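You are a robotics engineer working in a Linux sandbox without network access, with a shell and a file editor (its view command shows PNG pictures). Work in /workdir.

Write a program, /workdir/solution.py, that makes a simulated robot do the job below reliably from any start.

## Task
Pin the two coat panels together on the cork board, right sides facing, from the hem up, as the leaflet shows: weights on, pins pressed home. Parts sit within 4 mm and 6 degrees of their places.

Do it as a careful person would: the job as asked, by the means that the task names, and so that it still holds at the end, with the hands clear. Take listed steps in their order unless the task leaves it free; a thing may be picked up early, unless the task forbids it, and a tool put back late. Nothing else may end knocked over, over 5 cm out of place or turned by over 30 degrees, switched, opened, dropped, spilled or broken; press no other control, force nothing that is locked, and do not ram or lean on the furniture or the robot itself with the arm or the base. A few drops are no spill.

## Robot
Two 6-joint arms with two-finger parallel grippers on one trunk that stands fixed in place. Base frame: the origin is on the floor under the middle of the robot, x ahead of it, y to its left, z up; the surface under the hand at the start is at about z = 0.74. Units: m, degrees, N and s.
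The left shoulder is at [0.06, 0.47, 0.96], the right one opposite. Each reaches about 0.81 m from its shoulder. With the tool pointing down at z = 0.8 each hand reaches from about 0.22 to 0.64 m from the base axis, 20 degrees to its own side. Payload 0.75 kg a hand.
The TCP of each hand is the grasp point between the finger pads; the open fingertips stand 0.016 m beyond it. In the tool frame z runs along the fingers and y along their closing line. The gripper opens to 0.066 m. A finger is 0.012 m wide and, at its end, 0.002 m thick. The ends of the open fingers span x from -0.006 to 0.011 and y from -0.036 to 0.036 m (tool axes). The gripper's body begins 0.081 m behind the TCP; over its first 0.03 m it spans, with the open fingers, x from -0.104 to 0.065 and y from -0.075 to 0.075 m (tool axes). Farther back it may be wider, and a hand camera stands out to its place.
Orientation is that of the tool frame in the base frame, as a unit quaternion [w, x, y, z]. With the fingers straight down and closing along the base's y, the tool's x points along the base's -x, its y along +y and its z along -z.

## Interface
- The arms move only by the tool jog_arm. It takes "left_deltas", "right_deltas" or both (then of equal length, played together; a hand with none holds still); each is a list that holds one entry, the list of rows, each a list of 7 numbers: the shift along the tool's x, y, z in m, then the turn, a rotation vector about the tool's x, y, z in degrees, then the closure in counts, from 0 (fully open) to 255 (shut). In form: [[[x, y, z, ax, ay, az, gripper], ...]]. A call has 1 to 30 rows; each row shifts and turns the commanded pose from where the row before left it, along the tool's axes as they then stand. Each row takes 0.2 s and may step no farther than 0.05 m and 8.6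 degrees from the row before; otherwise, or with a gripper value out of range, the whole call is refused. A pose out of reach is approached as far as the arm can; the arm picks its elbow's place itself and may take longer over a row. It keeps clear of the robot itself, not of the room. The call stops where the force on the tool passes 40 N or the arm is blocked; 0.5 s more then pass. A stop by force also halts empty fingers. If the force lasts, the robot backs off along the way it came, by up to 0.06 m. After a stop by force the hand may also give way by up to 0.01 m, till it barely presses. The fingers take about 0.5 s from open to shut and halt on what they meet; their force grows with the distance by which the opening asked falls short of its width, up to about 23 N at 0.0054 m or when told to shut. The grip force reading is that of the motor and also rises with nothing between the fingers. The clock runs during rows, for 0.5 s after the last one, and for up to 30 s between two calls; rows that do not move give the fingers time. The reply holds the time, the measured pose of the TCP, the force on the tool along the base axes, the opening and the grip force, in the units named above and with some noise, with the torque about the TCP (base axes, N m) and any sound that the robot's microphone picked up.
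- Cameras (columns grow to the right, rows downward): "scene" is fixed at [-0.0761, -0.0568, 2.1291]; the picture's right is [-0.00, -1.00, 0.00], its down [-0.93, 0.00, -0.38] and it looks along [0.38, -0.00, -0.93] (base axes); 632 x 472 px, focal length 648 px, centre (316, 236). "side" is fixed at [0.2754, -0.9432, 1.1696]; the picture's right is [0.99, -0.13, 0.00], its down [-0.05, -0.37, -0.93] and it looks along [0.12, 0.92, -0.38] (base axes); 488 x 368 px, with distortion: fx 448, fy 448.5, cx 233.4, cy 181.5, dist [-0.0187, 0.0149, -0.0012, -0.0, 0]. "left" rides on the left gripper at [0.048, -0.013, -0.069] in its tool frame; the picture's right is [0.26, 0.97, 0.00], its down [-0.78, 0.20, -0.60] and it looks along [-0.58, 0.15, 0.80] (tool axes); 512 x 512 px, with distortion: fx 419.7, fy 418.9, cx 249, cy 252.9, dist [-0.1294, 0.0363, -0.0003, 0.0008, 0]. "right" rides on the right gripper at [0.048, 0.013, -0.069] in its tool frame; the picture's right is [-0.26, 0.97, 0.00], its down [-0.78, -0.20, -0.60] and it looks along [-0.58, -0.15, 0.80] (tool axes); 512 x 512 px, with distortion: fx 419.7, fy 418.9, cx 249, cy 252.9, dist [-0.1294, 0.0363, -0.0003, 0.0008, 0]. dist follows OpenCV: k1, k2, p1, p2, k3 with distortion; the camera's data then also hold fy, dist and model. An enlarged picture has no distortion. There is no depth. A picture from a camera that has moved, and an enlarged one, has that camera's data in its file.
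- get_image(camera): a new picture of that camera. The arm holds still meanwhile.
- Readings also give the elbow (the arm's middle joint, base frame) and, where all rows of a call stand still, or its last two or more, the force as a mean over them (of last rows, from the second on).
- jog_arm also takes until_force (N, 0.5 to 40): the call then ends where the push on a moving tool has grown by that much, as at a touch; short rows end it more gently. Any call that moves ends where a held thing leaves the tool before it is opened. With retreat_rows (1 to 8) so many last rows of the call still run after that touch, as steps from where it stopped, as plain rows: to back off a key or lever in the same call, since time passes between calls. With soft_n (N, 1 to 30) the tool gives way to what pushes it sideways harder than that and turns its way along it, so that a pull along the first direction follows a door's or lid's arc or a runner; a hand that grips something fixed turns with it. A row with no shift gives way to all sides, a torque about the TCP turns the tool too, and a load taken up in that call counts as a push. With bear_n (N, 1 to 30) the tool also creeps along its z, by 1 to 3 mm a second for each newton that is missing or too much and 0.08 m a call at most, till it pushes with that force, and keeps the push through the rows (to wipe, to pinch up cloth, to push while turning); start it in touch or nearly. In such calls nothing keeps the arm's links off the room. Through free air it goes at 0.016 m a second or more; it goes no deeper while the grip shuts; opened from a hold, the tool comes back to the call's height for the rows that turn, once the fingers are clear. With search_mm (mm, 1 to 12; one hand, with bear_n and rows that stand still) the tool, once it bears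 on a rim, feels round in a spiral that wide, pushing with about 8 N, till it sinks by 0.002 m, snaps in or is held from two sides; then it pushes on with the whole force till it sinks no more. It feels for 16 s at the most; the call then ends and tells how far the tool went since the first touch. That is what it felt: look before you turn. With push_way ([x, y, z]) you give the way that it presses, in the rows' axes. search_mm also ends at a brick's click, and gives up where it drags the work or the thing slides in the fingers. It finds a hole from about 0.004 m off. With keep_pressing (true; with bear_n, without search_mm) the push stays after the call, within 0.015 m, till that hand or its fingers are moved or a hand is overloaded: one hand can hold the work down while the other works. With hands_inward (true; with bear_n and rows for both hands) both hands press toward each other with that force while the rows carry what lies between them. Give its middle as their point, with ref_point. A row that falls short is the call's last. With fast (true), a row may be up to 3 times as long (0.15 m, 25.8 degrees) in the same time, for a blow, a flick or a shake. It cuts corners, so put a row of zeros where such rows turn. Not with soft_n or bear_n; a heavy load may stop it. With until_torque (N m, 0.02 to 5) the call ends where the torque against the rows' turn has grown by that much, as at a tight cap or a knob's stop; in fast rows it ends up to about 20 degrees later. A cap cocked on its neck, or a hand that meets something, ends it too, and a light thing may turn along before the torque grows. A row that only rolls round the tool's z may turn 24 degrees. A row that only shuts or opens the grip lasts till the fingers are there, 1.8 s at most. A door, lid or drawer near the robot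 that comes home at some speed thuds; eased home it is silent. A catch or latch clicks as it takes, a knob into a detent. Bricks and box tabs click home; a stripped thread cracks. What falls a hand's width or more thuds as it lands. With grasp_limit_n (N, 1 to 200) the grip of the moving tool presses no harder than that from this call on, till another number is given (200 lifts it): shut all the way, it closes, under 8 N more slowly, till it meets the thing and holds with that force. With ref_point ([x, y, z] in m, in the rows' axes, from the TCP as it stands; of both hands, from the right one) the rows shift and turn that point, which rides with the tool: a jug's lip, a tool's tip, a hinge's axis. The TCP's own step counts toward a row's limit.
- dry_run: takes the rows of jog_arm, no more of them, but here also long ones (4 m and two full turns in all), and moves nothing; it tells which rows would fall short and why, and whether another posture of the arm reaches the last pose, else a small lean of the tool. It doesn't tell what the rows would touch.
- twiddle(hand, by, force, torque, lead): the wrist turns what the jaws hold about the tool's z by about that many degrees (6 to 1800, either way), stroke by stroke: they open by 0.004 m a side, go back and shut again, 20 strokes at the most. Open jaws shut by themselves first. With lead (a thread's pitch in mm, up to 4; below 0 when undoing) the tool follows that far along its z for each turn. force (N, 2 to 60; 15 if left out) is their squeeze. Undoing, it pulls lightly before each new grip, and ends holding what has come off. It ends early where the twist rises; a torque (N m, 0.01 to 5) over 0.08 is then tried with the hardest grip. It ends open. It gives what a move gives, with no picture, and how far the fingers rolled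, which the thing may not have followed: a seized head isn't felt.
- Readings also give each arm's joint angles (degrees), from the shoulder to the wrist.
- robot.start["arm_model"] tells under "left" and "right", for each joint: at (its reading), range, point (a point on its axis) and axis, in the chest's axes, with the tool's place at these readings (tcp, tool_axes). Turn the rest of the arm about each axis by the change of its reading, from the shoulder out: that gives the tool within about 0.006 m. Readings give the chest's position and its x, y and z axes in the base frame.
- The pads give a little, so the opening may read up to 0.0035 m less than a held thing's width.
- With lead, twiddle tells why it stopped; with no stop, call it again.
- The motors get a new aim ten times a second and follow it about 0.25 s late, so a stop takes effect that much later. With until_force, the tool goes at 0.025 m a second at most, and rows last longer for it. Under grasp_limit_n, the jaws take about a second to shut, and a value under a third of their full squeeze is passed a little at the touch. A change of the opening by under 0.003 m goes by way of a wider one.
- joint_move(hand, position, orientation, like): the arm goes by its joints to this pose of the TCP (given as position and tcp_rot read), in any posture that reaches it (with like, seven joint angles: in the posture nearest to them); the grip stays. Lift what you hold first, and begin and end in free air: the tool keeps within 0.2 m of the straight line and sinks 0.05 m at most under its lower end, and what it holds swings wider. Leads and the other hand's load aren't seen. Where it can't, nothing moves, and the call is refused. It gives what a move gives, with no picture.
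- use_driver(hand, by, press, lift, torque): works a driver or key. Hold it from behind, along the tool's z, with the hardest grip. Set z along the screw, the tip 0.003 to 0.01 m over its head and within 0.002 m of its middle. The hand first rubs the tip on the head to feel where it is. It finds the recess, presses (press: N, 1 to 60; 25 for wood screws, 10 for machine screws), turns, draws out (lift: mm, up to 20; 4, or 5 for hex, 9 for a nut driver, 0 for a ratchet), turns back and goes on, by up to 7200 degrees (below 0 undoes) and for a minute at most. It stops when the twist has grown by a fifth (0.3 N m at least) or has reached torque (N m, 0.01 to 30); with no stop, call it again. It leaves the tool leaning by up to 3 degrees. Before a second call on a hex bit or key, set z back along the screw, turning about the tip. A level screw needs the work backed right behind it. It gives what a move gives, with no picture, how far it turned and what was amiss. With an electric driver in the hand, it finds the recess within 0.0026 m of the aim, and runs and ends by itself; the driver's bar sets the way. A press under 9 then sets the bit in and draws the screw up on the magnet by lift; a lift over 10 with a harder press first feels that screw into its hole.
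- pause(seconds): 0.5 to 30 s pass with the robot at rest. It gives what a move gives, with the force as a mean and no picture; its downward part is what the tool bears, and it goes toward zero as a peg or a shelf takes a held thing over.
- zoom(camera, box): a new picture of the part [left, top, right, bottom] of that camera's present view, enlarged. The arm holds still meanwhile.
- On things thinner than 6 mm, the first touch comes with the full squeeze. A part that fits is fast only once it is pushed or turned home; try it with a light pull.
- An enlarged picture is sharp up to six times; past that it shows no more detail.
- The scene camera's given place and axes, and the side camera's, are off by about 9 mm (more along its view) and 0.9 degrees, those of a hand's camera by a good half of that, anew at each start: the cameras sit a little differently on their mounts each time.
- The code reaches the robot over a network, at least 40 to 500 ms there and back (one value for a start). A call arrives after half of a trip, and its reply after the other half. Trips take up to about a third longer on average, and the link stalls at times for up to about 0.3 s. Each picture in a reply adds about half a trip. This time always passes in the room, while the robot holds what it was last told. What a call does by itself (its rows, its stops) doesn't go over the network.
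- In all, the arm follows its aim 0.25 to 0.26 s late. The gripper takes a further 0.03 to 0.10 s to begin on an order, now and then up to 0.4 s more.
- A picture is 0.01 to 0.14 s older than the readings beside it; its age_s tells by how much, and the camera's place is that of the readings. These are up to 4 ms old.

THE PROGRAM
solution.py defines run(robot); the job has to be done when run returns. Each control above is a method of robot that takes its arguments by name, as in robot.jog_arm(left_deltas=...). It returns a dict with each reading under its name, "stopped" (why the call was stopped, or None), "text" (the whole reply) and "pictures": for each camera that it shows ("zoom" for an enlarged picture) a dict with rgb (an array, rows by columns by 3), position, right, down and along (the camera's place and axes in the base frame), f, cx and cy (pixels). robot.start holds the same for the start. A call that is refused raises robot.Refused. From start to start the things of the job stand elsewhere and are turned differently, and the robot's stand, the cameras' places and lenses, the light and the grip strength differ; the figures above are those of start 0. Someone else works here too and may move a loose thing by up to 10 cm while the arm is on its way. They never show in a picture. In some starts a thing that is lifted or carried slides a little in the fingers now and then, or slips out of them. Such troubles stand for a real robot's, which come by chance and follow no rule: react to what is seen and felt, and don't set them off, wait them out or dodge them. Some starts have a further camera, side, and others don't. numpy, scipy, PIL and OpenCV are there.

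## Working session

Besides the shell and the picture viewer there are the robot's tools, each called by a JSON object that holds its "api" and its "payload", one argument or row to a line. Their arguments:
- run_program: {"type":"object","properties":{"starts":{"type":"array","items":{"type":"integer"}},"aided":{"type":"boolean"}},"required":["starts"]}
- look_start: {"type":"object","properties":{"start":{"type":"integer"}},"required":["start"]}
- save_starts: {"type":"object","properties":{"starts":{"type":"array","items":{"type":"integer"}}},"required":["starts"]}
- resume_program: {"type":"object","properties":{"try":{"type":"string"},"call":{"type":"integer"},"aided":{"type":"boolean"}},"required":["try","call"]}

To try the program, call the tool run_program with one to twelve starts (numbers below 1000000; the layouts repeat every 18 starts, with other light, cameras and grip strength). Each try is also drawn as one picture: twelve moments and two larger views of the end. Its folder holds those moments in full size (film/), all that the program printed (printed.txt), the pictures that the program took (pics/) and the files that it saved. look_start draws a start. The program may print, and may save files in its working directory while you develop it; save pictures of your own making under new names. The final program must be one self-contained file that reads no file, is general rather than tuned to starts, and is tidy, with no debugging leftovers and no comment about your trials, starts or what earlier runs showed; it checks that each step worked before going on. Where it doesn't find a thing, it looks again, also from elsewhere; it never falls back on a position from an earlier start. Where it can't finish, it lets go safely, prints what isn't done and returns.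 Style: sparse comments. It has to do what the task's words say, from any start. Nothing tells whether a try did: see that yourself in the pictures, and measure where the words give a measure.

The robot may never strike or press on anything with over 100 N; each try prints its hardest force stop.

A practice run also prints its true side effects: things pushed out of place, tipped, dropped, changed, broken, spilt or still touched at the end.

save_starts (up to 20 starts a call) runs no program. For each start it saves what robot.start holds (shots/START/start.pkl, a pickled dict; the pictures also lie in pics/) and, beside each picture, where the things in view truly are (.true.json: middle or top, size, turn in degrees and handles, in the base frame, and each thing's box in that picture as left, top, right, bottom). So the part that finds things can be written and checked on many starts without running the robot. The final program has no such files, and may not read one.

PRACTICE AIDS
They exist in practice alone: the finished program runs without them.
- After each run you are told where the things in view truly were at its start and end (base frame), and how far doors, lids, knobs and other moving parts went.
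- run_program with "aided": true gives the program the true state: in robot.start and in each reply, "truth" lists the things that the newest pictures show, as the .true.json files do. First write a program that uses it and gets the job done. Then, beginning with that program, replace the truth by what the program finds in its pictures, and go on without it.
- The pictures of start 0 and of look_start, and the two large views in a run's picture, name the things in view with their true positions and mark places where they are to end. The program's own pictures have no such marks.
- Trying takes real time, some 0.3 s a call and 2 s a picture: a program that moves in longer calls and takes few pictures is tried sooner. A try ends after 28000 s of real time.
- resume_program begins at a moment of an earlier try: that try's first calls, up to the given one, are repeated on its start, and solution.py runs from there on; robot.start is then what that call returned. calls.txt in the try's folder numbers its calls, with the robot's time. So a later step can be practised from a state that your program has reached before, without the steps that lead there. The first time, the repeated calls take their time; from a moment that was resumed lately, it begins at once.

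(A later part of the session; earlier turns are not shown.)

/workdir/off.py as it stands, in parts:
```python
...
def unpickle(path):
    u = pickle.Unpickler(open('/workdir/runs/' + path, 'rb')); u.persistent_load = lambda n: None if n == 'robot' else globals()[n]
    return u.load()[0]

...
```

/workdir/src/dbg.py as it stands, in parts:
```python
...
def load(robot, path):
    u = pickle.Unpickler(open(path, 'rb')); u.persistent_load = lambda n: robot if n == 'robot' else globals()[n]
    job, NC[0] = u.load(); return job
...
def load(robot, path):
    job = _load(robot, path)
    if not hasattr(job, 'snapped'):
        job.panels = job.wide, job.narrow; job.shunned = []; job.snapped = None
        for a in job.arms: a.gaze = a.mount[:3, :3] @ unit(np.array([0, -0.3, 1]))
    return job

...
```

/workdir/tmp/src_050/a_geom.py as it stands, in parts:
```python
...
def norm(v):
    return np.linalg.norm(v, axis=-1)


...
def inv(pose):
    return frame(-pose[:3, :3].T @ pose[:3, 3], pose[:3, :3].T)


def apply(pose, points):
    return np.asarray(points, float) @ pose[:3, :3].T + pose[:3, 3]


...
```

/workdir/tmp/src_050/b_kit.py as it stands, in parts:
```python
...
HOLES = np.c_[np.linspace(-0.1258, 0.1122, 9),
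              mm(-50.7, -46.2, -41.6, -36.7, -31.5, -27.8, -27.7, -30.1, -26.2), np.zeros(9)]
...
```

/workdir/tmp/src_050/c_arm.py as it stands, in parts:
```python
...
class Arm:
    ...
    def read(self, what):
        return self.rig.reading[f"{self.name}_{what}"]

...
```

```bash
cd /workdir && cat > tmp/t4.py <<'EOF'
exec(open('/workdir/off.py').read())
s=pickle.load(open('shots/3/start.pkl','rb')); print(s['arm_model']['right']['range'])
for d in sorted(glob.glob('runs/045*')+glob.glob('runs/050*')):
    job=unpickle(d[5:]+'/step2.pkl'); h=apply(job.board,HOLES[8])
    print(d[5:], int(d.split('start')[1])%18, *[(apply(inv(a.base),h)*1000).round() for a in job.arms], [round(norm(apply(inv(a.base),h)[:2])*1000) for a in job.arms], np.degrees(job.right.errors[7:9]), np.degrees(job.left.errors[7:9]))
EOF
python3 tmp/t4.py; X="fix|seen|board|dump|starts|NOTE|RAISED|shown|wide|narrow|loose|TRUTH"; W=120 ./R 050_start70 666 718 "$X"; echo;  W=120 ./R 050_start59 535 630 "$X|r miss"
```

```text
[[-175.0, 175.0], [-104.0, 70.0], [0.0, 0.0], [2.0, 178.0], [-175.0, 175.0], [-105.0, 126.0], [-175.0, 175.0]]
045_start37 1 [ 592. -442. -199.] [ 598.  502. -197.] [739, 781] [ 0.24 -0.24] [0.02 0.06]
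045_start39 3 [ 595. -484. -192.] [ 594.  454. -191.] [767, 748] [-0.2  -0.18] [-0.2  -0.29]
045_start40 4 [ 488. -540. -197.] [ 494.  403. -198.] [728, 637] [ 0.42 -0.26] [ 0.17 -0.01]
045_start44 8 [ 550. -486. -195.] [ 559.  451. -191.] [734, 718] [-0.07 -0.45] [ 0.32 -0.73]
045_start46 10 [ 536. -546. -194.] [ 547.  396. -198.] [765, 675] [0.21 0.2 ] [ 0.29 -0.72]
045_start47 11 [ 595. -432. -195.] [ 590.  505. -194.] [736, 777] [-0.09 -0.01] [ 0.22 -0.32]
045_start48 12 [ 503. -538. -193.] [ 492.  406. -202.] [737, 638] [ 0.68 -0.13] [-0.07 -0.39]
045_start51 15 [ 492. -582. -195.] [ 493.  358. -197.] [762, 609] [0.02 0.26] [ 0.18 -0.49]
050_start209 11 [ 592. -438. -194.] [ 594.  501. -194.] [736, 777] [-0.09 -0.04] [ 0.25 -0.36]
050_start54 0 [ 492. -537. -197.] [ 494.  406. -193.] [728, 639] [-0.15 -0.45] [ 0.18 -0.06]
050_start56 2 [ 491. -494. -198.] [ 499.  449. -196.] [696, 671] [ 0.33 -0.24] [ 0.22 -0.19]
050_start59 5 [ 593. -489. -196.] [ 596.  448. -193.] [769, 746] [-0.04 -0.02] [-0.21  0.32]
050_start60 6 [ 537. -536. -187.] [ 549.  405. -186.] [758, 682] [-0.35 -0.66] [-0.31 -0.61]
050_start61 7 [ 494. -438. -193.] [ 495.  505. -196.] [660, 707] [0.04 0.09] [-0.42  0.12]
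050_start63 9 [ 541. -488. -193.] [ 540.  454. -198.] [729, 705] [0.13 0.17] [-0.17 -0.52]
050_start67 13 [ 484. -440. -193.] [ 491.  504. -193.] [654, 704] [-0.39  0.05] [-0.38  0.19]
050_start68 14 [ 487. -434. -199.] [ 489.  504. -191.] [652, 702] [-0.33 -0.09] [ 0.2  -0.04]
050_start70 16 [ 584. -490. -197.] [ 596.  452. -192.] [762, 748] [-0.24 -0.26] [0.18 0.13]
050_start71 17 [ 485. -436. -198.] [ 482.  509. -204.] [652, 701] [0.51 0.29] [0.03 0.12]
050_start75 3 [ 594. -488. -192.] [ 595.  453. -193.] [768, 747] [-0.06 -0.19] [-0.17 -0.38]
666 cheapest get there with the right hand 0.137
669 inspect red pin [125.38 -337.36 5.5] now [-2.38 -0.47 0.] 0.551
669 cheapest grip the red pin 0.129
670 r miss [0.5 0.4 1.5] 0.3 F [-5 -1 -1] o 24.1
671 r miss [0.3 0.5 3.1] 0.1 F [-10 -2 0] o 24.1
672 r miss [-0.3 -0.2 0.5] 0.1 F [-3 -1 0] o 24.1
673 r miss [0.3 0.2 1.] 0.2 F [6 2 0] o 16.0
675 held [0.3 -0.3 0.9] [1.5 -0.7 0.] 0.016
675 cheapest put the red pin down 0.119
675 cheapest get there with the right hand 0.114
679 held [0.4 -0.2 0.1] [0.7 -0.5 0.] 0.016
680 r miss [1.3 2. 3.5] 0.3 F [6 3 -2] o 16.0
681 r miss [0.8 0.4 0.2] 0.3 F [-4 -2 2] o 16.0
683 cheapest set a red pin 64.328
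683 fetch right red pin 64.328 tilt 49.0 h 2.527
683 cheapest grip the red pin 0.443
684 cheapest get there with the right hand 0.443
688 inspect red pin [0. -200. 5.5] now [2.16 -0.41 -0.] 2.038
688 cheapest grip the red pin 0.504
689 r miss [-0. -0.6 -1.1] 0.2 F [-1 -2 -1] o 17.6
690 r miss [1.4 0.5 0.7] 0.2 F [0 1 -1] o 17.6
691 r miss [0.8 0.4 0.] 0.4 F [-1 1 0] o 17.6
692 r miss [1.6 0.2 0.9] 0.4 F [0 0 0] o 10.1
694 held [-0. 1. -0.7] [1.5 3.4 -0.] 0.01
694 cheapest set the red pin 11.032
694 FAILURE there is no way to get there with the right hand 
697 cheapest get there with the right hand 0.496
718 FAILURE there is no way to set a red pin 

535 cheapest get there with the right hand 0.107
538 inspect red pin [126.83 -253.52 5.5] now [0.64 -0.1 -0.] 0.283
538 cheapest grip the red pin 0.108
544 held [0.5 -0.1 -1.7] [1.9 0.4 0.] 0.016
544 cheapest put the red pin down 0.089
544 cheapest get there with the right hand 0.076
547 held [-0.1 0.1 -0.3] [-1. -0.5 -0.] 0.016
551 cheapest set a red pin 6.661
551 fetch right red pin 6.661 tilt 57.0 h 2.411
551 cheapest grip the red pin 0.21
552 cheapest get there with the right hand 0.21
556 inspect red pin [0. -200. 5.5] now [-0.34 2.84 -0.] 0.489
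556 cheapest grip the red pin 0.212
561 held [-0.2 -1.4 -0.5] [0.4 2. -0.] 0.01
561 cheapest set the red pin 10.398
561 FAILURE there is no way to get there with the right hand 
564 cheapest get there with the right hand 0.217
583 cheapest get hold of a red pin 9.903
583 restage right red pin [0.9 -198. 5.5] [38.6 -103.5 -103.5] to [0. -160. 5.5] [64.3 -76.6 -76.6] hold [11.9 0. -3.] [
583 cheapest grip the red pin 3.13
584 cheapest get there with the right hand 0.13
586 inspect red pin [0.95 -198.03 5.5] now [0.11 -0.4 0.] 0.309
586 cheapest grip the red pin 3.135
592 held [-0.3 -1.5 0.8] [0. 1.1 -0.] 0.01
592 cheapest put the red pin down 0.15
592 cheapest get there with the right hand 0.147
595 held [-0.1 -0. 0.1] [-0.2 0.4 -0.] 0.01
599 cheapest set a red pin 6.62
599 fetch right red pin 6.62 tilt 57.0 h 2.411
599 cheapest grip the red pin 0.261
600 cheapest get there with the right hand 0.261
604 inspect red pin [0. -160. 5.5] now [-0.48 -0.01 -0.] 0.026
604 cheapest grip the red pin 0.263
609 held [-0.3 -1.7 -0.7] [0.5 2.6 0.] 0.01
609 cheapest set the red pin 9.15
609 cheapest get there with the right hand 6.516
610 REFUSED joint_move it found no way there; nothing moved
615 cheapest watch the pin 2.153
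619 hole 0.833 [0.12 0.27 -0.02]
619 hole 1.0 [0.24 -0.08 0.23]
619 sight [-0.2 0.2 0.2] [-0.4 -2.2 0.] point [-1.44 0.11 10.02] axis [-1.22 -1.78]
621 poise [-0.94 1.37 1.95]
622 poise [0.31 -0.23 -1.31]
623 press 0.5 [0.47 -0.04 7.89] [-4.5, -3.5, 4.7]
624 press 3.0 [0.58 -0.21 4.69] [-2.0, -0.8, 5.7]
625 press 5.0 [0.61 -0.46 3.5] [1.1, 0.6, 8.2]
626 press 7.0 [-0.08 -1.16 -0.74] [0.7, 0.0, 7.9]
630 PIN 9 [0.68 0.58 -0.58] [0.35 0.63]
630 STEP 16 set pin 9 True clock 1376.0
```

```bash
cd /workdir && wc -l src/*.py && cat src/a_geom.py src/b_kit.py src/c_arm.py
```

```text
   265 src/a_geom.py
    53 src/b_kit.py
   375 src/c_arm.py
   373 src/d_vision.py
    72 src/dbg.py
    67 src/e_room.py
   207 src/e_turned.py
   163 src/f_job.py
   242 src/g_panels.py
   308 src/h_things.py
   201 src/i_pins.py
  2326 total
"""Pins two coat panels together on the cork board, following the leaflet."""
from contextlib import suppress
from functools import cached_property, partial
from itertools import product

import cv2
import numpy as np
from scipy import ndimage
from scipy.optimize import linprog
from scipy.spatial.transform import Rotation

X, Y, Z = np.eye(3)
DOWN = np.diag([-1.0, 1.0, -1.0])


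# ---------------------------------------------------------------- geometry

def mm(*values):
    return np.array(values, float) / 1000


def norm(v):
    return np.linalg.norm(v, axis=-1)


def unit(v):
    return v / np.maximum(norm(v), 1e-12)[..., None]


def wrap(degrees):
    return (degrees + 180) % 360 - 180


def heading(v):
    return np.degrees(np.arctan2(v[1], v[0]))


def angle(a, b):
    return np.degrees(np.arccos(np.clip(unit(a) @ unit(b), -1, 1)))


def spin(vector):
    return cv2.Rodrigues(np.array(vector, float))[0]


def turn_of(matrix):
    return Rotation.from_matrix(matrix[:3, :3]).as_rotvec()


def rot(axis, degrees):
    return spin(np.radians(degrees) * axis)


def swing(a, b):
    """The shortest rotation that takes direction a to direction b."""
    return rot(unit(np.cross(a, b)), angle(a, b))


def frame(position=(0, 0, 0), rotation=np.eye(3)):
    pose = np.eye(4)
    pose[:3, :3], pose[:3, 3] = rotation, position
    return pose


def inv(pose):
    return frame(-pose[:3, :3].T @ pose[:3, 3], pose[:3, :3].T)


def apply(pose, points):
    return np.asarray(points, float) @ pose[:3, :3].T + pose[:3, 3]


def shifted(pose, by):
    return frame(pose[:3, 3] + by, pose[:3, :3])


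def twisted(pose, twist):
    return frame(pose[:3, 3] + twist[:3], spin(twist[3:]) @ pose[:3, :3])


def twist_between(a, b):
    return np.r_[b[:3, 3] - a[:3, 3], turn_of(b[:3, :3] @ a[:3, :3].T)]


def placing(point, at, rotation):
    """The pose with this rotation that puts its own point at a given place."""
    return frame(at - rotation @ point, rotation)


def lean(yaw, tilt=0):
    """Tool axes with the fingers tilted from the vertical toward the heading yaw."""
    return rot(Z, yaw) @ rot(Y, -tilt) @ DOWN


def lift(points, z=0.0):
    points = np.asarray(points, float)
    return np.concatenate([points[..., :2], np.broadcast_to(z, points.shape[:-1])[..., None]], -1)


def crossing(eye, point, other_eye, other_point):
    """The place on one line of sight that comes nearest to another."""
    ray, other = unit(point - eye), unit(other_point - other_eye)
    parallax = np.cross(other, ray)
    return point + ray * (parallax @ np.cross(other, other_point - point)) / (parallax @ parallax + 0.03)


def cheapest(options, what):
    """The option with the lowest finite cost, which comes first in each."""
    best = min(options, key=lambda option: option[0], default=(np.inf,))
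    if not np.isfinite(best[0]):
        raise Failure(f"there is no way to {what}")
    log('   cheapest', what, best[0])  # DBG
    return best[1:]


def ranked(options):
    return sorted((option for option in options if np.isfinite(option[0])), key=lambda option: option[0])


def rectangle(x0, x1, y0, y1):
    return np.array([[x0, y0], [x1, y0], [x1, y1], [x0, y1]], float)


def walk(polygon, step):
    """Points along an anticlockwise polygon, with their outward normals."""
    edges = np.roll(polygon, -1, 0) - polygon
    ends = np.cumsum(norm(edges))
    s = np.arange(step / 2, ends[-1], step)
    i = np.searchsorted(ends, s)
    along = unit(edges)[i]
    points = polygon[i] + edges[i] - along * (ends[i] - s)[:, None]
    return lift(points), lift(np.c_[along[:, 1], -along[:, 0]])


def outside(polygon, points):
    """Signed distance of points from a polygon, positive outside."""
    contour = (polygon * 1000).astype(np.float32)
    return np.array([-cv2.pointPolygonTest(contour, (float(p[0] * 1000), float(p[1] * 1000)), True)
                     for p in np.atleast_2d(points)]) / 1000


# ---------------------------------------------------------------- pictures

class View:
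    """A picture with its lens; pose is the best estimate of where the camera was."""

    def __init__(self, picture, gains=np.ones(3)):
        self.rgb = np.minimum(picture["rgb"] * gains, 255 * gains.min()).astype(np.float32)
        self.soft = blur(self.rgb, 0.8)
        self.size = np.array(self.rgb.shape[1::-1])
        self.f = np.array([picture["f"], picture.get("fy", picture["f"])], float)
        self.c = np.array([picture["cx"], picture["cy"]], float) - 0.5
        self.dist = np.array(picture.get("dist", np.zeros(5)), float)
        u, _, vt = np.linalg.svd(np.c_[picture["right"], picture["down"], picture["along"]])
        self.given = frame(picture["position"], u @ vt)
        self.pose = self.given
        self.hidden = []
        self.grains = {}

    def bend(self, xy):
        k1, k2, p1, p2, k3 = self.dist
        x, y = xy[..., 0], xy[..., 1]
        r2 = np.minimum(x * x + y * y, 1.5)
        k = 1 + r2 * (k1 + r2 * (k2 + r2 * k3))
        return np.stack([x * k + 2 * p1 * x * y + p2 * (r2 + 2 * x * x),
                         y * k + p1 * (r2 + 2 * y * y) + 2 * p2 * x * y], -1)

    def project(self, points, pose=None):
        local = apply(inv(self.pose if pose is None else pose), points)
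        xy = np.clip(local[..., :2] / np.maximum(local[..., 2:], 1e-6), -4, 4)
        return (self.bend(xy) if self.dist.any() else xy) * self.f + self.c

    def rays(self, pixels):
        seen = xy = (np.asarray(pixels, float) - self.c) / self.f
        for _ in range(8 if self.dist.any() else 0):
            xy = xy + seen - self.bend(xy)
        return unit(lift(xy, 1.0)) @ self.pose[:3, :3].T

    def ground(self, pixels, z):
        rays, eye = self.rays(pixels), self.pose[:3, 3]
        return eye + rays * ((z - eye[2]) / rays[..., 2:])

    def shows(self, pixels, margin=2):
        return ((pixels >= margin) & (pixels <= self.size - 1 - margin)).all(-1)

    @cached_property
    def mask(self):
        mask = np.ones(self.rgb.shape[:2], np.float32)
        for piece in self.hidden:
            cv2.fillConvexPoly(mask, cv2.convexHull(self.project(piece).round().astype(np.int32)), 0)
        return cv2.erode(mask, np.ones((7, 7)))

    def clear(self, pixels):
        """Whether pixels lie in the picture and are not covered by the robot."""
        return self.shows(pixels) & (sample(self.mask, pixels) > 0.5)

    def grain(self, sigma):
        level = max(round(3 * np.log2(sigma)), -1)
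        if level not in self.grains:
            self.grains[level] = grain(self.rgb, 2 ** (level / 3))
        return self.grains[level]

    def pixel_size(self, points):
        return norm(points - self.pose[:3, 3]) / self.f[0]


def zoom_box(view, pixels, least):
    low, high = pixels.min(0), pixels.max(0)
    size = view.size * np.clip(((high - low) / view.size).max(), least / view.size[0], 0.98)
    corner = np.clip((low + high - size) / 2, 0, view.size - size)
    return [*corner, *(corner + size)]


def sample(image, pixels):
    flat = np.asarray(pixels, np.float32).reshape(-1, pixels.shape[-2], 2)
    values = cv2.remap(image, flat, None, cv2.INTER_LINEAR, borderMode=cv2.BORDER_REPLICATE)
    return values.reshape(pixels.shape[:-1] + image.shape[2:])


def blur(image, sigma):
    return cv2.GaussianBlur(image, (0, 0), sigma)


def greenness(rgb):
    return (rgb[..., 1] - rgb[..., 0]) / (rgb[..., 1] + rgb[..., 0] + 10)


def greenest(rgb):
    """The colour of the greenest large patch of a picture."""
    colours = blur(np.asarray(rgb, np.float32), 2)[::4, ::4]
    green = greenness(colours)
    return np.median(colours[green > np.percentile(green, 98) - 0.035], 0)


def grain(rgb, sigma):
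    """The direction of edges as a double-angle vector, whose length nears 1 where they are clear."""
    level = np.log(blur(rgb, sigma) + 30)
    a, b = (cv2.Sobel(level, -1, *order) * sigma / 8 for order in ((1, 0), (0, 1)))
    power = (a * a + b * b).sum(2, keepdims=True)
    return np.dstack([(a * a - b * b).sum(2), 2 * (a * b).sum(2)]) / (power + 0.04 * np.sqrt(power) + 2e-4)


def doubled(directions):
    a, b = np.moveaxis(unit(directions), -1, 0)
    return np.stack([a * a - b * b, 2 * a * b], -1).astype(np.float32)


def peaks(profiles):
    """Sub-sample place and height of the maximum of each row."""
    i = profiles[:, 1:-1].argmax(1) + 1
    a, b, c = (profiles[np.arange(len(i)), i + k] for k in (-1, 0, 1))
    return i + np.clip((a - c) / (2 * np.minimum(a - 2 * b + c, -1e-9)), -1, 1), b


def fit(residuals, x, sigma, centre=0.0, rounds=6, scale=2.0):
    """Robust Gauss-Newton with a Gaussian prior. Returns the fit, its residuals and covariance."""
    x, sigma = np.array(x, float), np.asarray(sigma, float)
    for k in range(rounds):
        r = residuals(x)
        jacobian = np.array([(residuals(x + step * 1e-4) - r) / 1e-4 for step in np.diag(sigma)]).T
        width = max(scale, 3 * np.median(abs(r))) if len(r) and k < rounds - 2 else scale
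        weighted = jacobian.T / (1 + (r / width) ** 2)
        covariance = np.linalg.inv(weighted @ jacobian + np.eye(len(x)))
        x = x - sigma * (covariance @ (weighted @ r + (x - centre) / sigma))
    return x, residuals(x), covariance * np.outer(sigma, sigma)


# ---------------------------------------------------------------- the kit
# The working frame lies on the mat's middle, x from hem to neck. The board's frame lies on its
# cork; a panel's frame is the board's once the panel is in place, at half its thickness.

MAT_ABOVE_FLOOR, TABLE, CORK, THICK = 0.749, -0.009, 0.016, 0.002
MAT, MAT_COLOUR = rectangle(-0.18, 0.18, -0.44, 0.44), np.array([72.5, 85, 72.5])
WORK_AREA = MAT[0] - 0.05, MAT[2] + (0.08, 0.06)
WIDER_AREA = MAT[0] - (0.15, 0.17), MAT[2] + 0.17
LEAFLET = rectangle(0.21, 0.6, -0.21, 0.33)
GRID = 0.02
BLOCK, BLOCK_TOP = rectangle(-0.13, 0.11, -0.3755, -0.2955), 0.015
RESTS, REST_TOP = [rectangle(x - 0.006, x + 0.006, *y) for x in (-0.075, 0.075)
                   for y in ((-0.225, -0.155), (0.178, 0.245))], 0.014
STAGES = mm((0, -200), (0, -160), (-130, -190), (-135, -130), (-30, -130), (0, -250), (0, 160), (-135, 135))
BOARD = rectangle(-0.165, 0.165, -0.095, 0.095)
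RAIL, RAIL_TOP = rectangle(-0.1465, -0.1405, -0.07, 0.07), 0.008
STOPS, STOP_RADIUS = mm((-112, -63.3), (68, -43)), 0.003
HOLES = np.c_[np.linspace(-0.1258, 0.1122, 9),
              mm(-50.7, -46.2, -41.6, -36.7, -31.5, -27.8, -27.7, -30.1, -26.2), np.zeros(9)]
HOLE_RADIUS = 0.00208
DOTS = HOLES * X - 0.0826 * Y
RINGS = mm((-114.8, 25.2, 0), (-51.8, 16.2, 0))
PIN_COLOURS = ["red", "white", "white", "white", "red", "white", "white", "white", "red"]

HEM_BAND, GYRATION = -0.132, 0.085
SEAM_EDGE = [(-140, -64.2), (-120, -60.8), (-66, -52.4), (-8, -42.5), (8, -40.2), (21, -38.8),
             (34, -38), (45, -38.1), (66, -39.3), (83, -41.2), (93, -41.3), (101, -40.4),
             (109, -38.4), (116, -35.6), (123, -32), (128.3, -28.5), (133.3, -24.5), (146, -11.8)]
WIDE = mm(*SEAM_EDGE, (146, 2), (128, 6), (120, 14), (118, 30), (79, 25.6), (46, 20.6), (33, 20.8),
          (16.6, 22.8), (-8.4, 28.2), (-51.6, 40), (-89, 50.8), (-140, 66.2))
NARROW = mm(*SEAM_EDGE, (146, 8.1), (125, 4.3), (103.4, -2.1), (91, -3.9), (81, -4.5), (61, -4.3),
            (48, -3.3), (23, -3.1), (-7, -3.9), (-46.6, -5.9), (-140, -11.7))


def circle(centre, radius, count=12):
    a = np.arange(count) * 2 * np.pi / count
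    return np.asarray(centre)[:2] + radius * np.c_[np.cos(a), np.sin(a)]


def rims(centres, radius, count):
    """Points on circles, with normals toward their middles."""
    points = np.concatenate([lift(circle(c, radius, count)) for c in centres])
    return points, np.tile(-lift(circle((0, 0), 1, count)), (len(centres), 1))


class Failure(Exception):
    """A step that could not be done."""


class Miss(Failure):
    """A pin that did not enter its hole."""


# ---------------------------------------------------------------- arms

UPPER_ARM, FOREARM, HAND, CRANK = 0.30595, 0.2999, 0.1997, 11.25
LOW = np.array([-170, -95, 20, -170, -100, -172.0])
HIGH = np.array([170, 69, 160, 170, 123, 172.0])
SLOW_STEP = np.array([4, 2, 3, 7, 7, 7])
RUN_UP = np.array([0.2, 0.5, 0.2, 0.6, 0.6, 0.6])
STIFFNESS = np.array([4.6, 4.6, 4.6, 0.8, 0.8, 0.8])
FULL_OPENING = 0.0661
TIP = mm(3.5, 0, 16.3)
TIP_CORNERS = mm((-1.5, 0, 16.3), (8.5, 0, 16.3))
FINGER_END = np.array([corner + back * np.array([spread, 0, -1]) + side * (0.0015 + 0.29 * back) * Y
                       for corner, spread in zip(TIP_CORNERS, (-0.22, 0.22))
                       for back in np.arange(0, 0.005, 0.0003) for side in (-1, 1)]
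                      + [point + side * 0.0015 * Y for point in np.linspace(*TIP_CORNERS, 30) for side in (-1, 1)])
BENCH_EDGE, BENCH_TOP = 0.135, -0.12


def chain(q):
    """Tool pose, joint places and joint axes, seen from the shoulder."""
    waist = rot(Z, q[0])
    elbow = waist @ rot(Y, q[1] + CRANK)[:, 2] * UPPER_ARM
    forearm = waist @ rot(Y, q[1] + q[2]) @ rot(Z, q[3])
    wrist = elbow + forearm[:, 2] * FOREARM
    tool = forearm @ rot(Y, q[4]) @ rot(Z, q[5])
    places = np.array([np.zeros(3), np.zeros(3), elbow, wrist, wrist, wrist])
    axes = np.array([Z, waist[:, 1], waist[:, 1], forearm[:, 2], forearm[:, 1], tool[:, 2]])
    return frame(wrist + tool[:, 2] * HAND, tool), places, axes


def jacobian(q, point=np.zeros(3)):
    pose, places, axes = chain(q)
    return pose, np.r_[np.cross(axes, apply(pose, point) - places).T, axes.T]


def joints_near(q, pose, rounds=5, damping=0.004):
    """Damped inverse kinematics, which keeps the wrist calm where its axes line up."""
    weights = np.array([1, 1, 1, 0.1, 0.1, 0.1])
    for _ in range(rounds):
        at, j = jacobian(q)
        j = j * weights[:, None]
        error = twist_between(at, pose) * weights
        q = q + np.degrees(np.linalg.solve(j.T @ j + damping ** 2 * np.eye(6), j.T @ error))
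    return q


def postures(pose):
    """The elbow-up joint angles within range that give this pose."""
    wrist = pose[:3, 3] - pose[:3, 2] * HAND
    d = norm(wrist)
    if not 0.1 < d < UPPER_ARM + FOREARM:
        return []
    bend = np.degrees(np.arccos((d * d - UPPER_ARM ** 2 - FOREARM ** 2) / (2 * UPPER_ARM * FOREARM)))
    upper = angle(wrist, Z) - np.degrees(np.arccos((d * d + UPPER_ARM ** 2 - FOREARM ** 2) / (2 * d * UPPER_ARM)))
    m = (rot(Z, heading(wrist)) @ rot(Y, upper + bend)).T @ pose[:3, :3]
    q = np.array([heading(wrist), upper - CRANK, bend + CRANK,
                  heading(m[:, 2]), angle(m[:, 2], Z), heading((-m[2, 0], m[2, 1]))])
    flipped = wrap(q * (1, 1, 1, 1, -1, 1) + (0, 0, 0, 180, 0, 180))
    return [p for p in (q, flipped) if (p > LOW).all() and (p < HIGH).all()]


def strain(q):
    """Grows toward the joints' limits and toward a stretched arm."""
    room = np.minimum(q - LOW, HIGH - q)
    if room.min() < 0:
        return np.inf
    tight = np.maximum(1 - room / (20, 8, 20, 20, 15, 15), 0)
    return 2 * tight @ tight + 1 / (room.min() + 0.01) + (q[3] / 120) ** 2 + (q[5] / 400) ** 2


def hand_points(opening):
    """Points on the outside of the fingers, and on the rest of the hand."""
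    backs = mm(0, 3, 6, 10, 14, 19, 24, 30, 38, 48, 60, 70)
    fingers = [(x, side * (opening / 2 + y), 0.0163 - back)
               for back, bulge in zip(backs, np.interp(backs, mm(10, 19), mm(0, 1.5))) for side in (-1, 1)
               for x in 0.0035 + (0.005 + 0.26 * back + bulge) * np.arange(-1, 2)
               for y in (0.02 * back, min(0.0015 + 0.29 * back + bulge, 0.021))]
    camera = [(x, y, z) for x, z in mm((55, -64), (60, -71), (65, -78)) for y in mm(-24, -12, 0, 12, 24)]
    rail = [(x, y, z) for x in mm(-24, 24) for y in np.linspace(-0.075, 0.075, 11) for z in mm(-72, -100)]
    mount = [(x, y, z) for x, z in mm((-65, -110), (-85, -102), (-102, -95), (-107, -106), (-112, -117), (-100, -135))
             for y in mm(-23, -12, 0, 12, 23)]
    wrist = [(x, y, z) for x in mm(-30, 30) for y in mm(-35, 35) for z in mm(-130, -170, -220)]
    return np.array(fingers), np.array(camera + rail + mount + wrist)


def reaching(point, rotation, depth, back=0.003):
    """The tool pose with the fingers' ends at a point, their lowest corner depth below it."""
    pose = placing(TIP - back * Z, point, rotation)
    return shifted(pose, Z * (point[2] - depth - apply(pose, TIP_CORNERS)[:, 2].min()))


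class Rig:
    """The robot and its newest readings."""

    def __init__(self, robot):
        self.robot = robot
        self.reading = robot.start
        self.snaps = 0
        self.mat_colours = {}

    def call(self, control, **arguments):
        reply = getattr(self.robot, control)(**arguments)
        if "clock" in reply:
            self.reading = reply
        heard = "".join(line for line in reply["text"].splitlines() if line.startswith("heard"))
        self.snaps += ("snap" in heard) - ("pop" in heard)
        return reply

    def picture(self, camera, box=None):
        """A picture, balanced by the colour that the mat had in the camera's first ones."""
        colours = self.mat_colours.setdefault(camera, [])
        if box is None:
            picture = self.call("get_image", camera=camera)["pictures"][camera]
            colours.append(greenest(picture["rgb"]))
        else:
            picture = self.call("zoom", camera=camera, box=[int(round(v)) for v in box])["pictures"]["zoom"]
        return View(picture, MAT_COLOUR / np.maximum(np.median(colours[:9], 0), 1))


class Arm:
    """One arm, with its own calibration and with its joints' sag and friction compensated."""

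    # stand (shift, turn), joint zeros, camera mount (shift, turn)
    DOUBT = np.r_[0.025, 0.025, 0.004, [0.004] * 3, 0.03, 0.015, 0.015, [0.05] * 3, [0.007] * 3, [0.007] * 3]

    def __init__(self, rig, name):
        self.rig, self.name = rig, name
        self.side = 1 if name == "left" else -1
        self.signs = np.array([-self.side, 1, 1, -self.side, 1, -self.side])
        start = rig.robot.start
        self.shoulder = frame(np.add(start["chest position"], start["arm_model"][name]["point"][1]))
        self.stand = self.shoulder
        self.lens = View(start["pictures"][name])
        self.mount = inv(self.read_pose()) @ inv(self.shoulder) @ self.lens.given
        self.gaze = self.mount[:3, :3] @ unit(np.array([0, -0.3, 1]))
        self.learnt = np.zeros((2, 6))
        self.aim = self.read_pose()
        self.closure = 0
        self.load, self.berth = np.zeros((0, 3)), None
        self.bias = np.zeros(3)
        self.cached = None, None
        self.forget()

    def forget(self):
        self.errors, self.spread, self.fixes = np.zeros(18), np.diag(self.DOUBT ** 2), []

    def read(self, what):
        return self.rig.reading[f"{self.name}_{what}"]

    def read_pose(self):
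        rotation = Rotation.from_quat(np.roll(self.read("tcp_rot"), -1)).as_matrix()
        return inv(self.shoulder) @ frame(self.read("position"), rotation)

    @property
    def q(self):
        if self.cached[0] is not self.rig.reading:
            rounded = np.delete(self.read("joint angles"), 2) * self.signs
            self.cached = self.rig.reading, joints_near(rounded, self.read_pose(), 1, 0.08)
        return self.cached[1]

    @property
    def opening(self):
        return self.read("opening")

    @property
    def gripping(self):
        return self.opening > FULL_OPENING * (1 - self.closure / 255) + 0.002

    @property
    def pose(self):
        return self.pose_at(self.q)

    @property
    def base(self):
        return twisted(self.stand, self.errors[:6])

    def pose_at(self, q, errors=None):
        errors = self.errors if errors is None else errors
        return twisted(self.stand, errors[:6]) @ chain(q + np.degrees(errors[6:12]))[0]

    def camera_at(self, q, errors=None):
        errors = self.errors if errors is None else errors
        return self.pose_at(q, errors) @ twisted(self.mount, errors[12:])

    def from_shoulder(self, pose):
        return inv(self.base) @ pose

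    def bearing(self, point):
        return heading(point - self.stand[:3, 3])

    def solve(self, pose, near=None):
        """Joint angles for a pose, or None if it is out of reach."""
        options = [q - np.degrees(self.errors[6:12]) for q in postures(self.from_shoulder(pose))]
        if near is None:
            return min(options, key=lambda q: abs(q[3]) + 0.3 * abs(q[5]), default=None)
        return min(options, key=lambda q: norm(q - near), default=None)

    def follow(self, q, pose):
        zeros = np.degrees(self.errors[6:12])
        return joints_near(q + zeros, self.from_shoulder(pose)) - zeros

    def access(self, pose, rise):
        """Strain of a straight approach to a pose, and the posture it starts from."""
        best = np.inf, None
        for q in postures(self.from_shoulder(pose)):
            q = q - np.degrees(self.errors[6:12])
            if abs(q[3]) < 125:
                above = self.follow(q, shifted(pose, rise))
                miss = twist_between(self.pose_at(above), shifted(pose, rise))
                cost = max(strain(q), strain(above)) + (abs(above - q).max() / 30) ** 2
                if norm(miss[:3]) < 0.003 and norm(miss[3:]) < 0.05 and cost < best[0]:
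                    best = cost, above
        return best

    def line(self, q, goal, step):
        """Joint angles along the straight line from posture q to a pose."""
        start = self.pose_at(q)
        twist = twist_between(start, goal)
        count = int(max(norm(twist[:3]) / step, norm(twist[3:]) / min(0.1, 8 * step))) + 1
        path = []
        for k in range(1, count + 1):
            q = self.follow(q, twisted(start, twist * k / count))
            path.append(q)
        return path

    def photo(self, around=None, least=90):
        """A picture from the hand, enlarged on the given points if there are any."""
        box = None
        if around is not None:
            box = zoom_box(self.lens, self.lens.project(around, self.camera_at(self.q)), least)
        view = self.rig.picture(self.name, box)
        q = joints_near(self.q, inv(self.shoulder) @ view.given @ inv(self.mount), 1, 0.08)
        self.cached = self.rig.reading, q
        view.pose, view.hidden = self.camera_at(q), self.silhouettes()[:2]
        return view

    def silhouettes(self):
        """Corners of convex pieces that cover the fingers, the hand and the arm."""
        q, pose = self.q, self.pose
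        fingers, rest = hand_points(self.opening)
        pieces = [fingers[side * fingers[:, 1] >= 0] for side in (-1, 1)]
        pieces += [rest[:15], rest[15:59], rest[59:89], rest[89:]]
        joints = apply(self.base, chain(q + np.degrees(self.errors[6:12]))[1])
        ball = 0.055 * np.r_[np.eye(3), -np.eye(3)]
        return [apply(pose, p) for p in pieces] + [np.r_[joints[i] + ball, joints[i + 1] + ball] for i in (1, 2)]

    def calibrate(self, q, seen, covariance):
        """Takes in one sighting of the hand camera's true pose."""
        floor = np.diag([0.00015] * 3 + [0.0005] * 3) ** 2
        self.fixes.append((q, seen, np.linalg.inv(np.linalg.cholesky(covariance + floor))))

        def residuals(errors):
            return np.concatenate([w @ twist_between(self.camera_at(at, errors), pose) for at, pose, w in self.fixes])

        self.errors, misfit, self.spread = fit(residuals, self.errors, self.DOUBT, rounds=4, scale=4)
        return misfit

    def doubt_at(self, q):
        """How far off the calibration may be in this posture, in m."""
        pose = self.camera_at(q)
        j = np.array([twist_between(pose, self.camera_at(q, self.errors + e * 1e-5)) for e in np.eye(18)]).T
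        j = j * 1e5 * np.array([1, 1, 1, 0.1, 0.1, 0.1])[:, None]
        return np.sqrt(np.trace(j @ self.spread @ j.T))

    def lead(self, q, way):
        """What to add to the joints' aim so that they come to rest at q, moving this way."""
        pose, places, axes = chain(q)
        lever = (np.cross(pose[:3, 3] - 0.15 * pose[:3, 2] - places, -Z) * axes).sum(1)
        sag = lever * (0, 0, 0, 11, 11, 0)
        rising = np.array([0.18, 0.9 - 2.3 * lever[1], 0.28, 0.2, 0.23, 0.28]) + self.learnt[0]
        falling = np.array([-0.18, -0.45 - 4.85 * lever[1], -0.7, -0.2, -0.27, -0.28]) + self.learnt[1]
        return (rising + falling) / 2 + way * (rising - falling) / 2 - sag

    def learn(self, goal, way, moved, gain):
        miss = np.clip(goal - self.q, -0.8, 0.8) * (abs(goal - self.q)[:3].max() < 1.5)
        if abs(goal[4]) < 15:
            miss[[3, 5]] = 0
        for row, sign in enumerate((1, -1)):
            self.learnt[row] += gain * miss * ((way * sign > 0.9) & moved)
        self.learnt = np.clip(self.learnt, -1.2, 1.2)

    def drive(self, aim, like):
        pose = self.shoulder @ aim
        try:
            if not self.rig.call("joint_move", hand=self.name, position=pose[:3, 3].tolist(),
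                                 orientation=np.roll(Rotation.from_matrix(pose[:3, :3]).as_quat(), 1).tolist(),
                                 like=np.insert(like * self.signs, 2, 0).tolist())["stopped"]:
                self.aim = aim
                return
            log('   at', self.q, 'to', like, self.read('force'))  # DBG
            self.aim = self.read_pose()
        except self.rig.robot.Refused:
            pass
        start, end = joints_near(self.q, self.aim), joints_near(like, aim)
        arrived = self.send(np.linspace(start, end, 2 + int((abs(end - start) / SLOW_STEP).max()))[1:])
        if not arrived or norm((self.read_pose() - aim)[:3, 3]) > 0.06:
            raise Failure(f"the {self.name} arm was stopped")

    def jump(self, q):
        """A move by the joints, through free air."""
        before = self.q
        way = np.tanh(10 * (q - before))
        aim = np.clip(q + self.lead(q, way), LOW - 2, HIGH + 0.7)
        self.drive(chain(aim)[0], aim)
        self.learn(q, way, abs(q - before) > 4, 0.2)

    def rest(self):
        """Unloads the joints' friction, so that the arm does not creep on."""
        self.send([self.q + self.lead(self.q, 0)])

    def poise(self, pose):
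        """Comes to a pose with every joint already bearing the way that takes the tool down."""
        q = self.follow(self.q, pose)
        way = np.where(self.follow(q, shifted(pose, -0.005 * Z)) < q, -1, 1)
        back, there = q - way * RUN_UP + self.lead(q, -way), q + self.lead(q, way)
        above = there - way * RUN_UP * np.eye(6)[1]
        self.send([back, back, (back + above) / 2, above, above, (above + there) / 2, there, there])
        return way

    def sink(self, poses, forces, way):
        """Goes on down through poses, leaning on the tool with a vertical force at each."""
        aims, q = [], self.q
        for pose, force in zip(poses, forces):
            q = self.follow(q, pose)
            aims.append(q + self.lead(q, way) - jacobian(q, TIP)[1][2] * force / STIFFNESS)
        return self.send(aims + aims[-1:])

    def send(self, aims, closures=None):
        """Plays aims for the joints as rows; tells whether they all ran."""
        rows = []
        for k, aim in enumerate(aims):
            self.closure = self.closure if closures is None else closures[k]
            start = self.aim
            goal = start if aim is None else chain(np.clip(aim, LOW - 2, HIGH + 0.7))[0]
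            twist = twist_between(start, goal)
            count = int(max(norm(twist[:3]) / 0.048, norm(twist[3:]) / 0.145)) + 1
            for part in range(1, count + 1):
                pose = twisted(start, twist * part / count)
                step = inv(self.aim) @ pose
                rows.append([*step[:3, 3].tolist(), *np.degrees(turn_of(step)).tolist(), int(self.closure)])
                self.aim = pose
        for first in range(0, len(rows), 30):
            if self.rig.call("jog_arm", **{f"{self.name}_deltas": [rows[first:first + 30]]})["stopped"]:
                self.aim = self.read_pose()
                return False
        return True

    def glide(self, *goals, step=0.012, free=True):
        """Straight moves through poses, ending with the joints' friction unloaded."""
        aims, q, way = [], self.q, np.zeros(6)
        for goal in goals:
            path = self.line(q, goal, step)
            for ahead in path:
                turned = np.clip((ahead - q) * len(path) / 0.04, -1, 1) ** 3
                if len(path) > 1 and abs(turned - way)[:3].max() > 0.7:
                    aims.append(q + self.lead(q, 0.9 * turned))
                q, way = ahead, turned
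                aims.append(q + self.lead(q, way))
        done = self.send(aims + [aims[-1], q + self.lead(q, 0)])
        if done and free:
            self.learn(q, way, True, 0.25)
        return done

    def grip(self, opening, rows=1):
        closure = np.clip(round(255 * (1 - opening / FULL_OPENING)), 0, 255)
        if closure != self.closure:
            now = 255 * (1 - self.opening / FULL_OPENING)
            self.send([None] * rows, np.clip(np.linspace(now, closure, rows + 1)[1:].round(), 0, 255))
        return self.opening

    def release(self, slack):
        self.grip(self.opening + slack, 4)
        self.load, self.berth = self.load[:0], None
```

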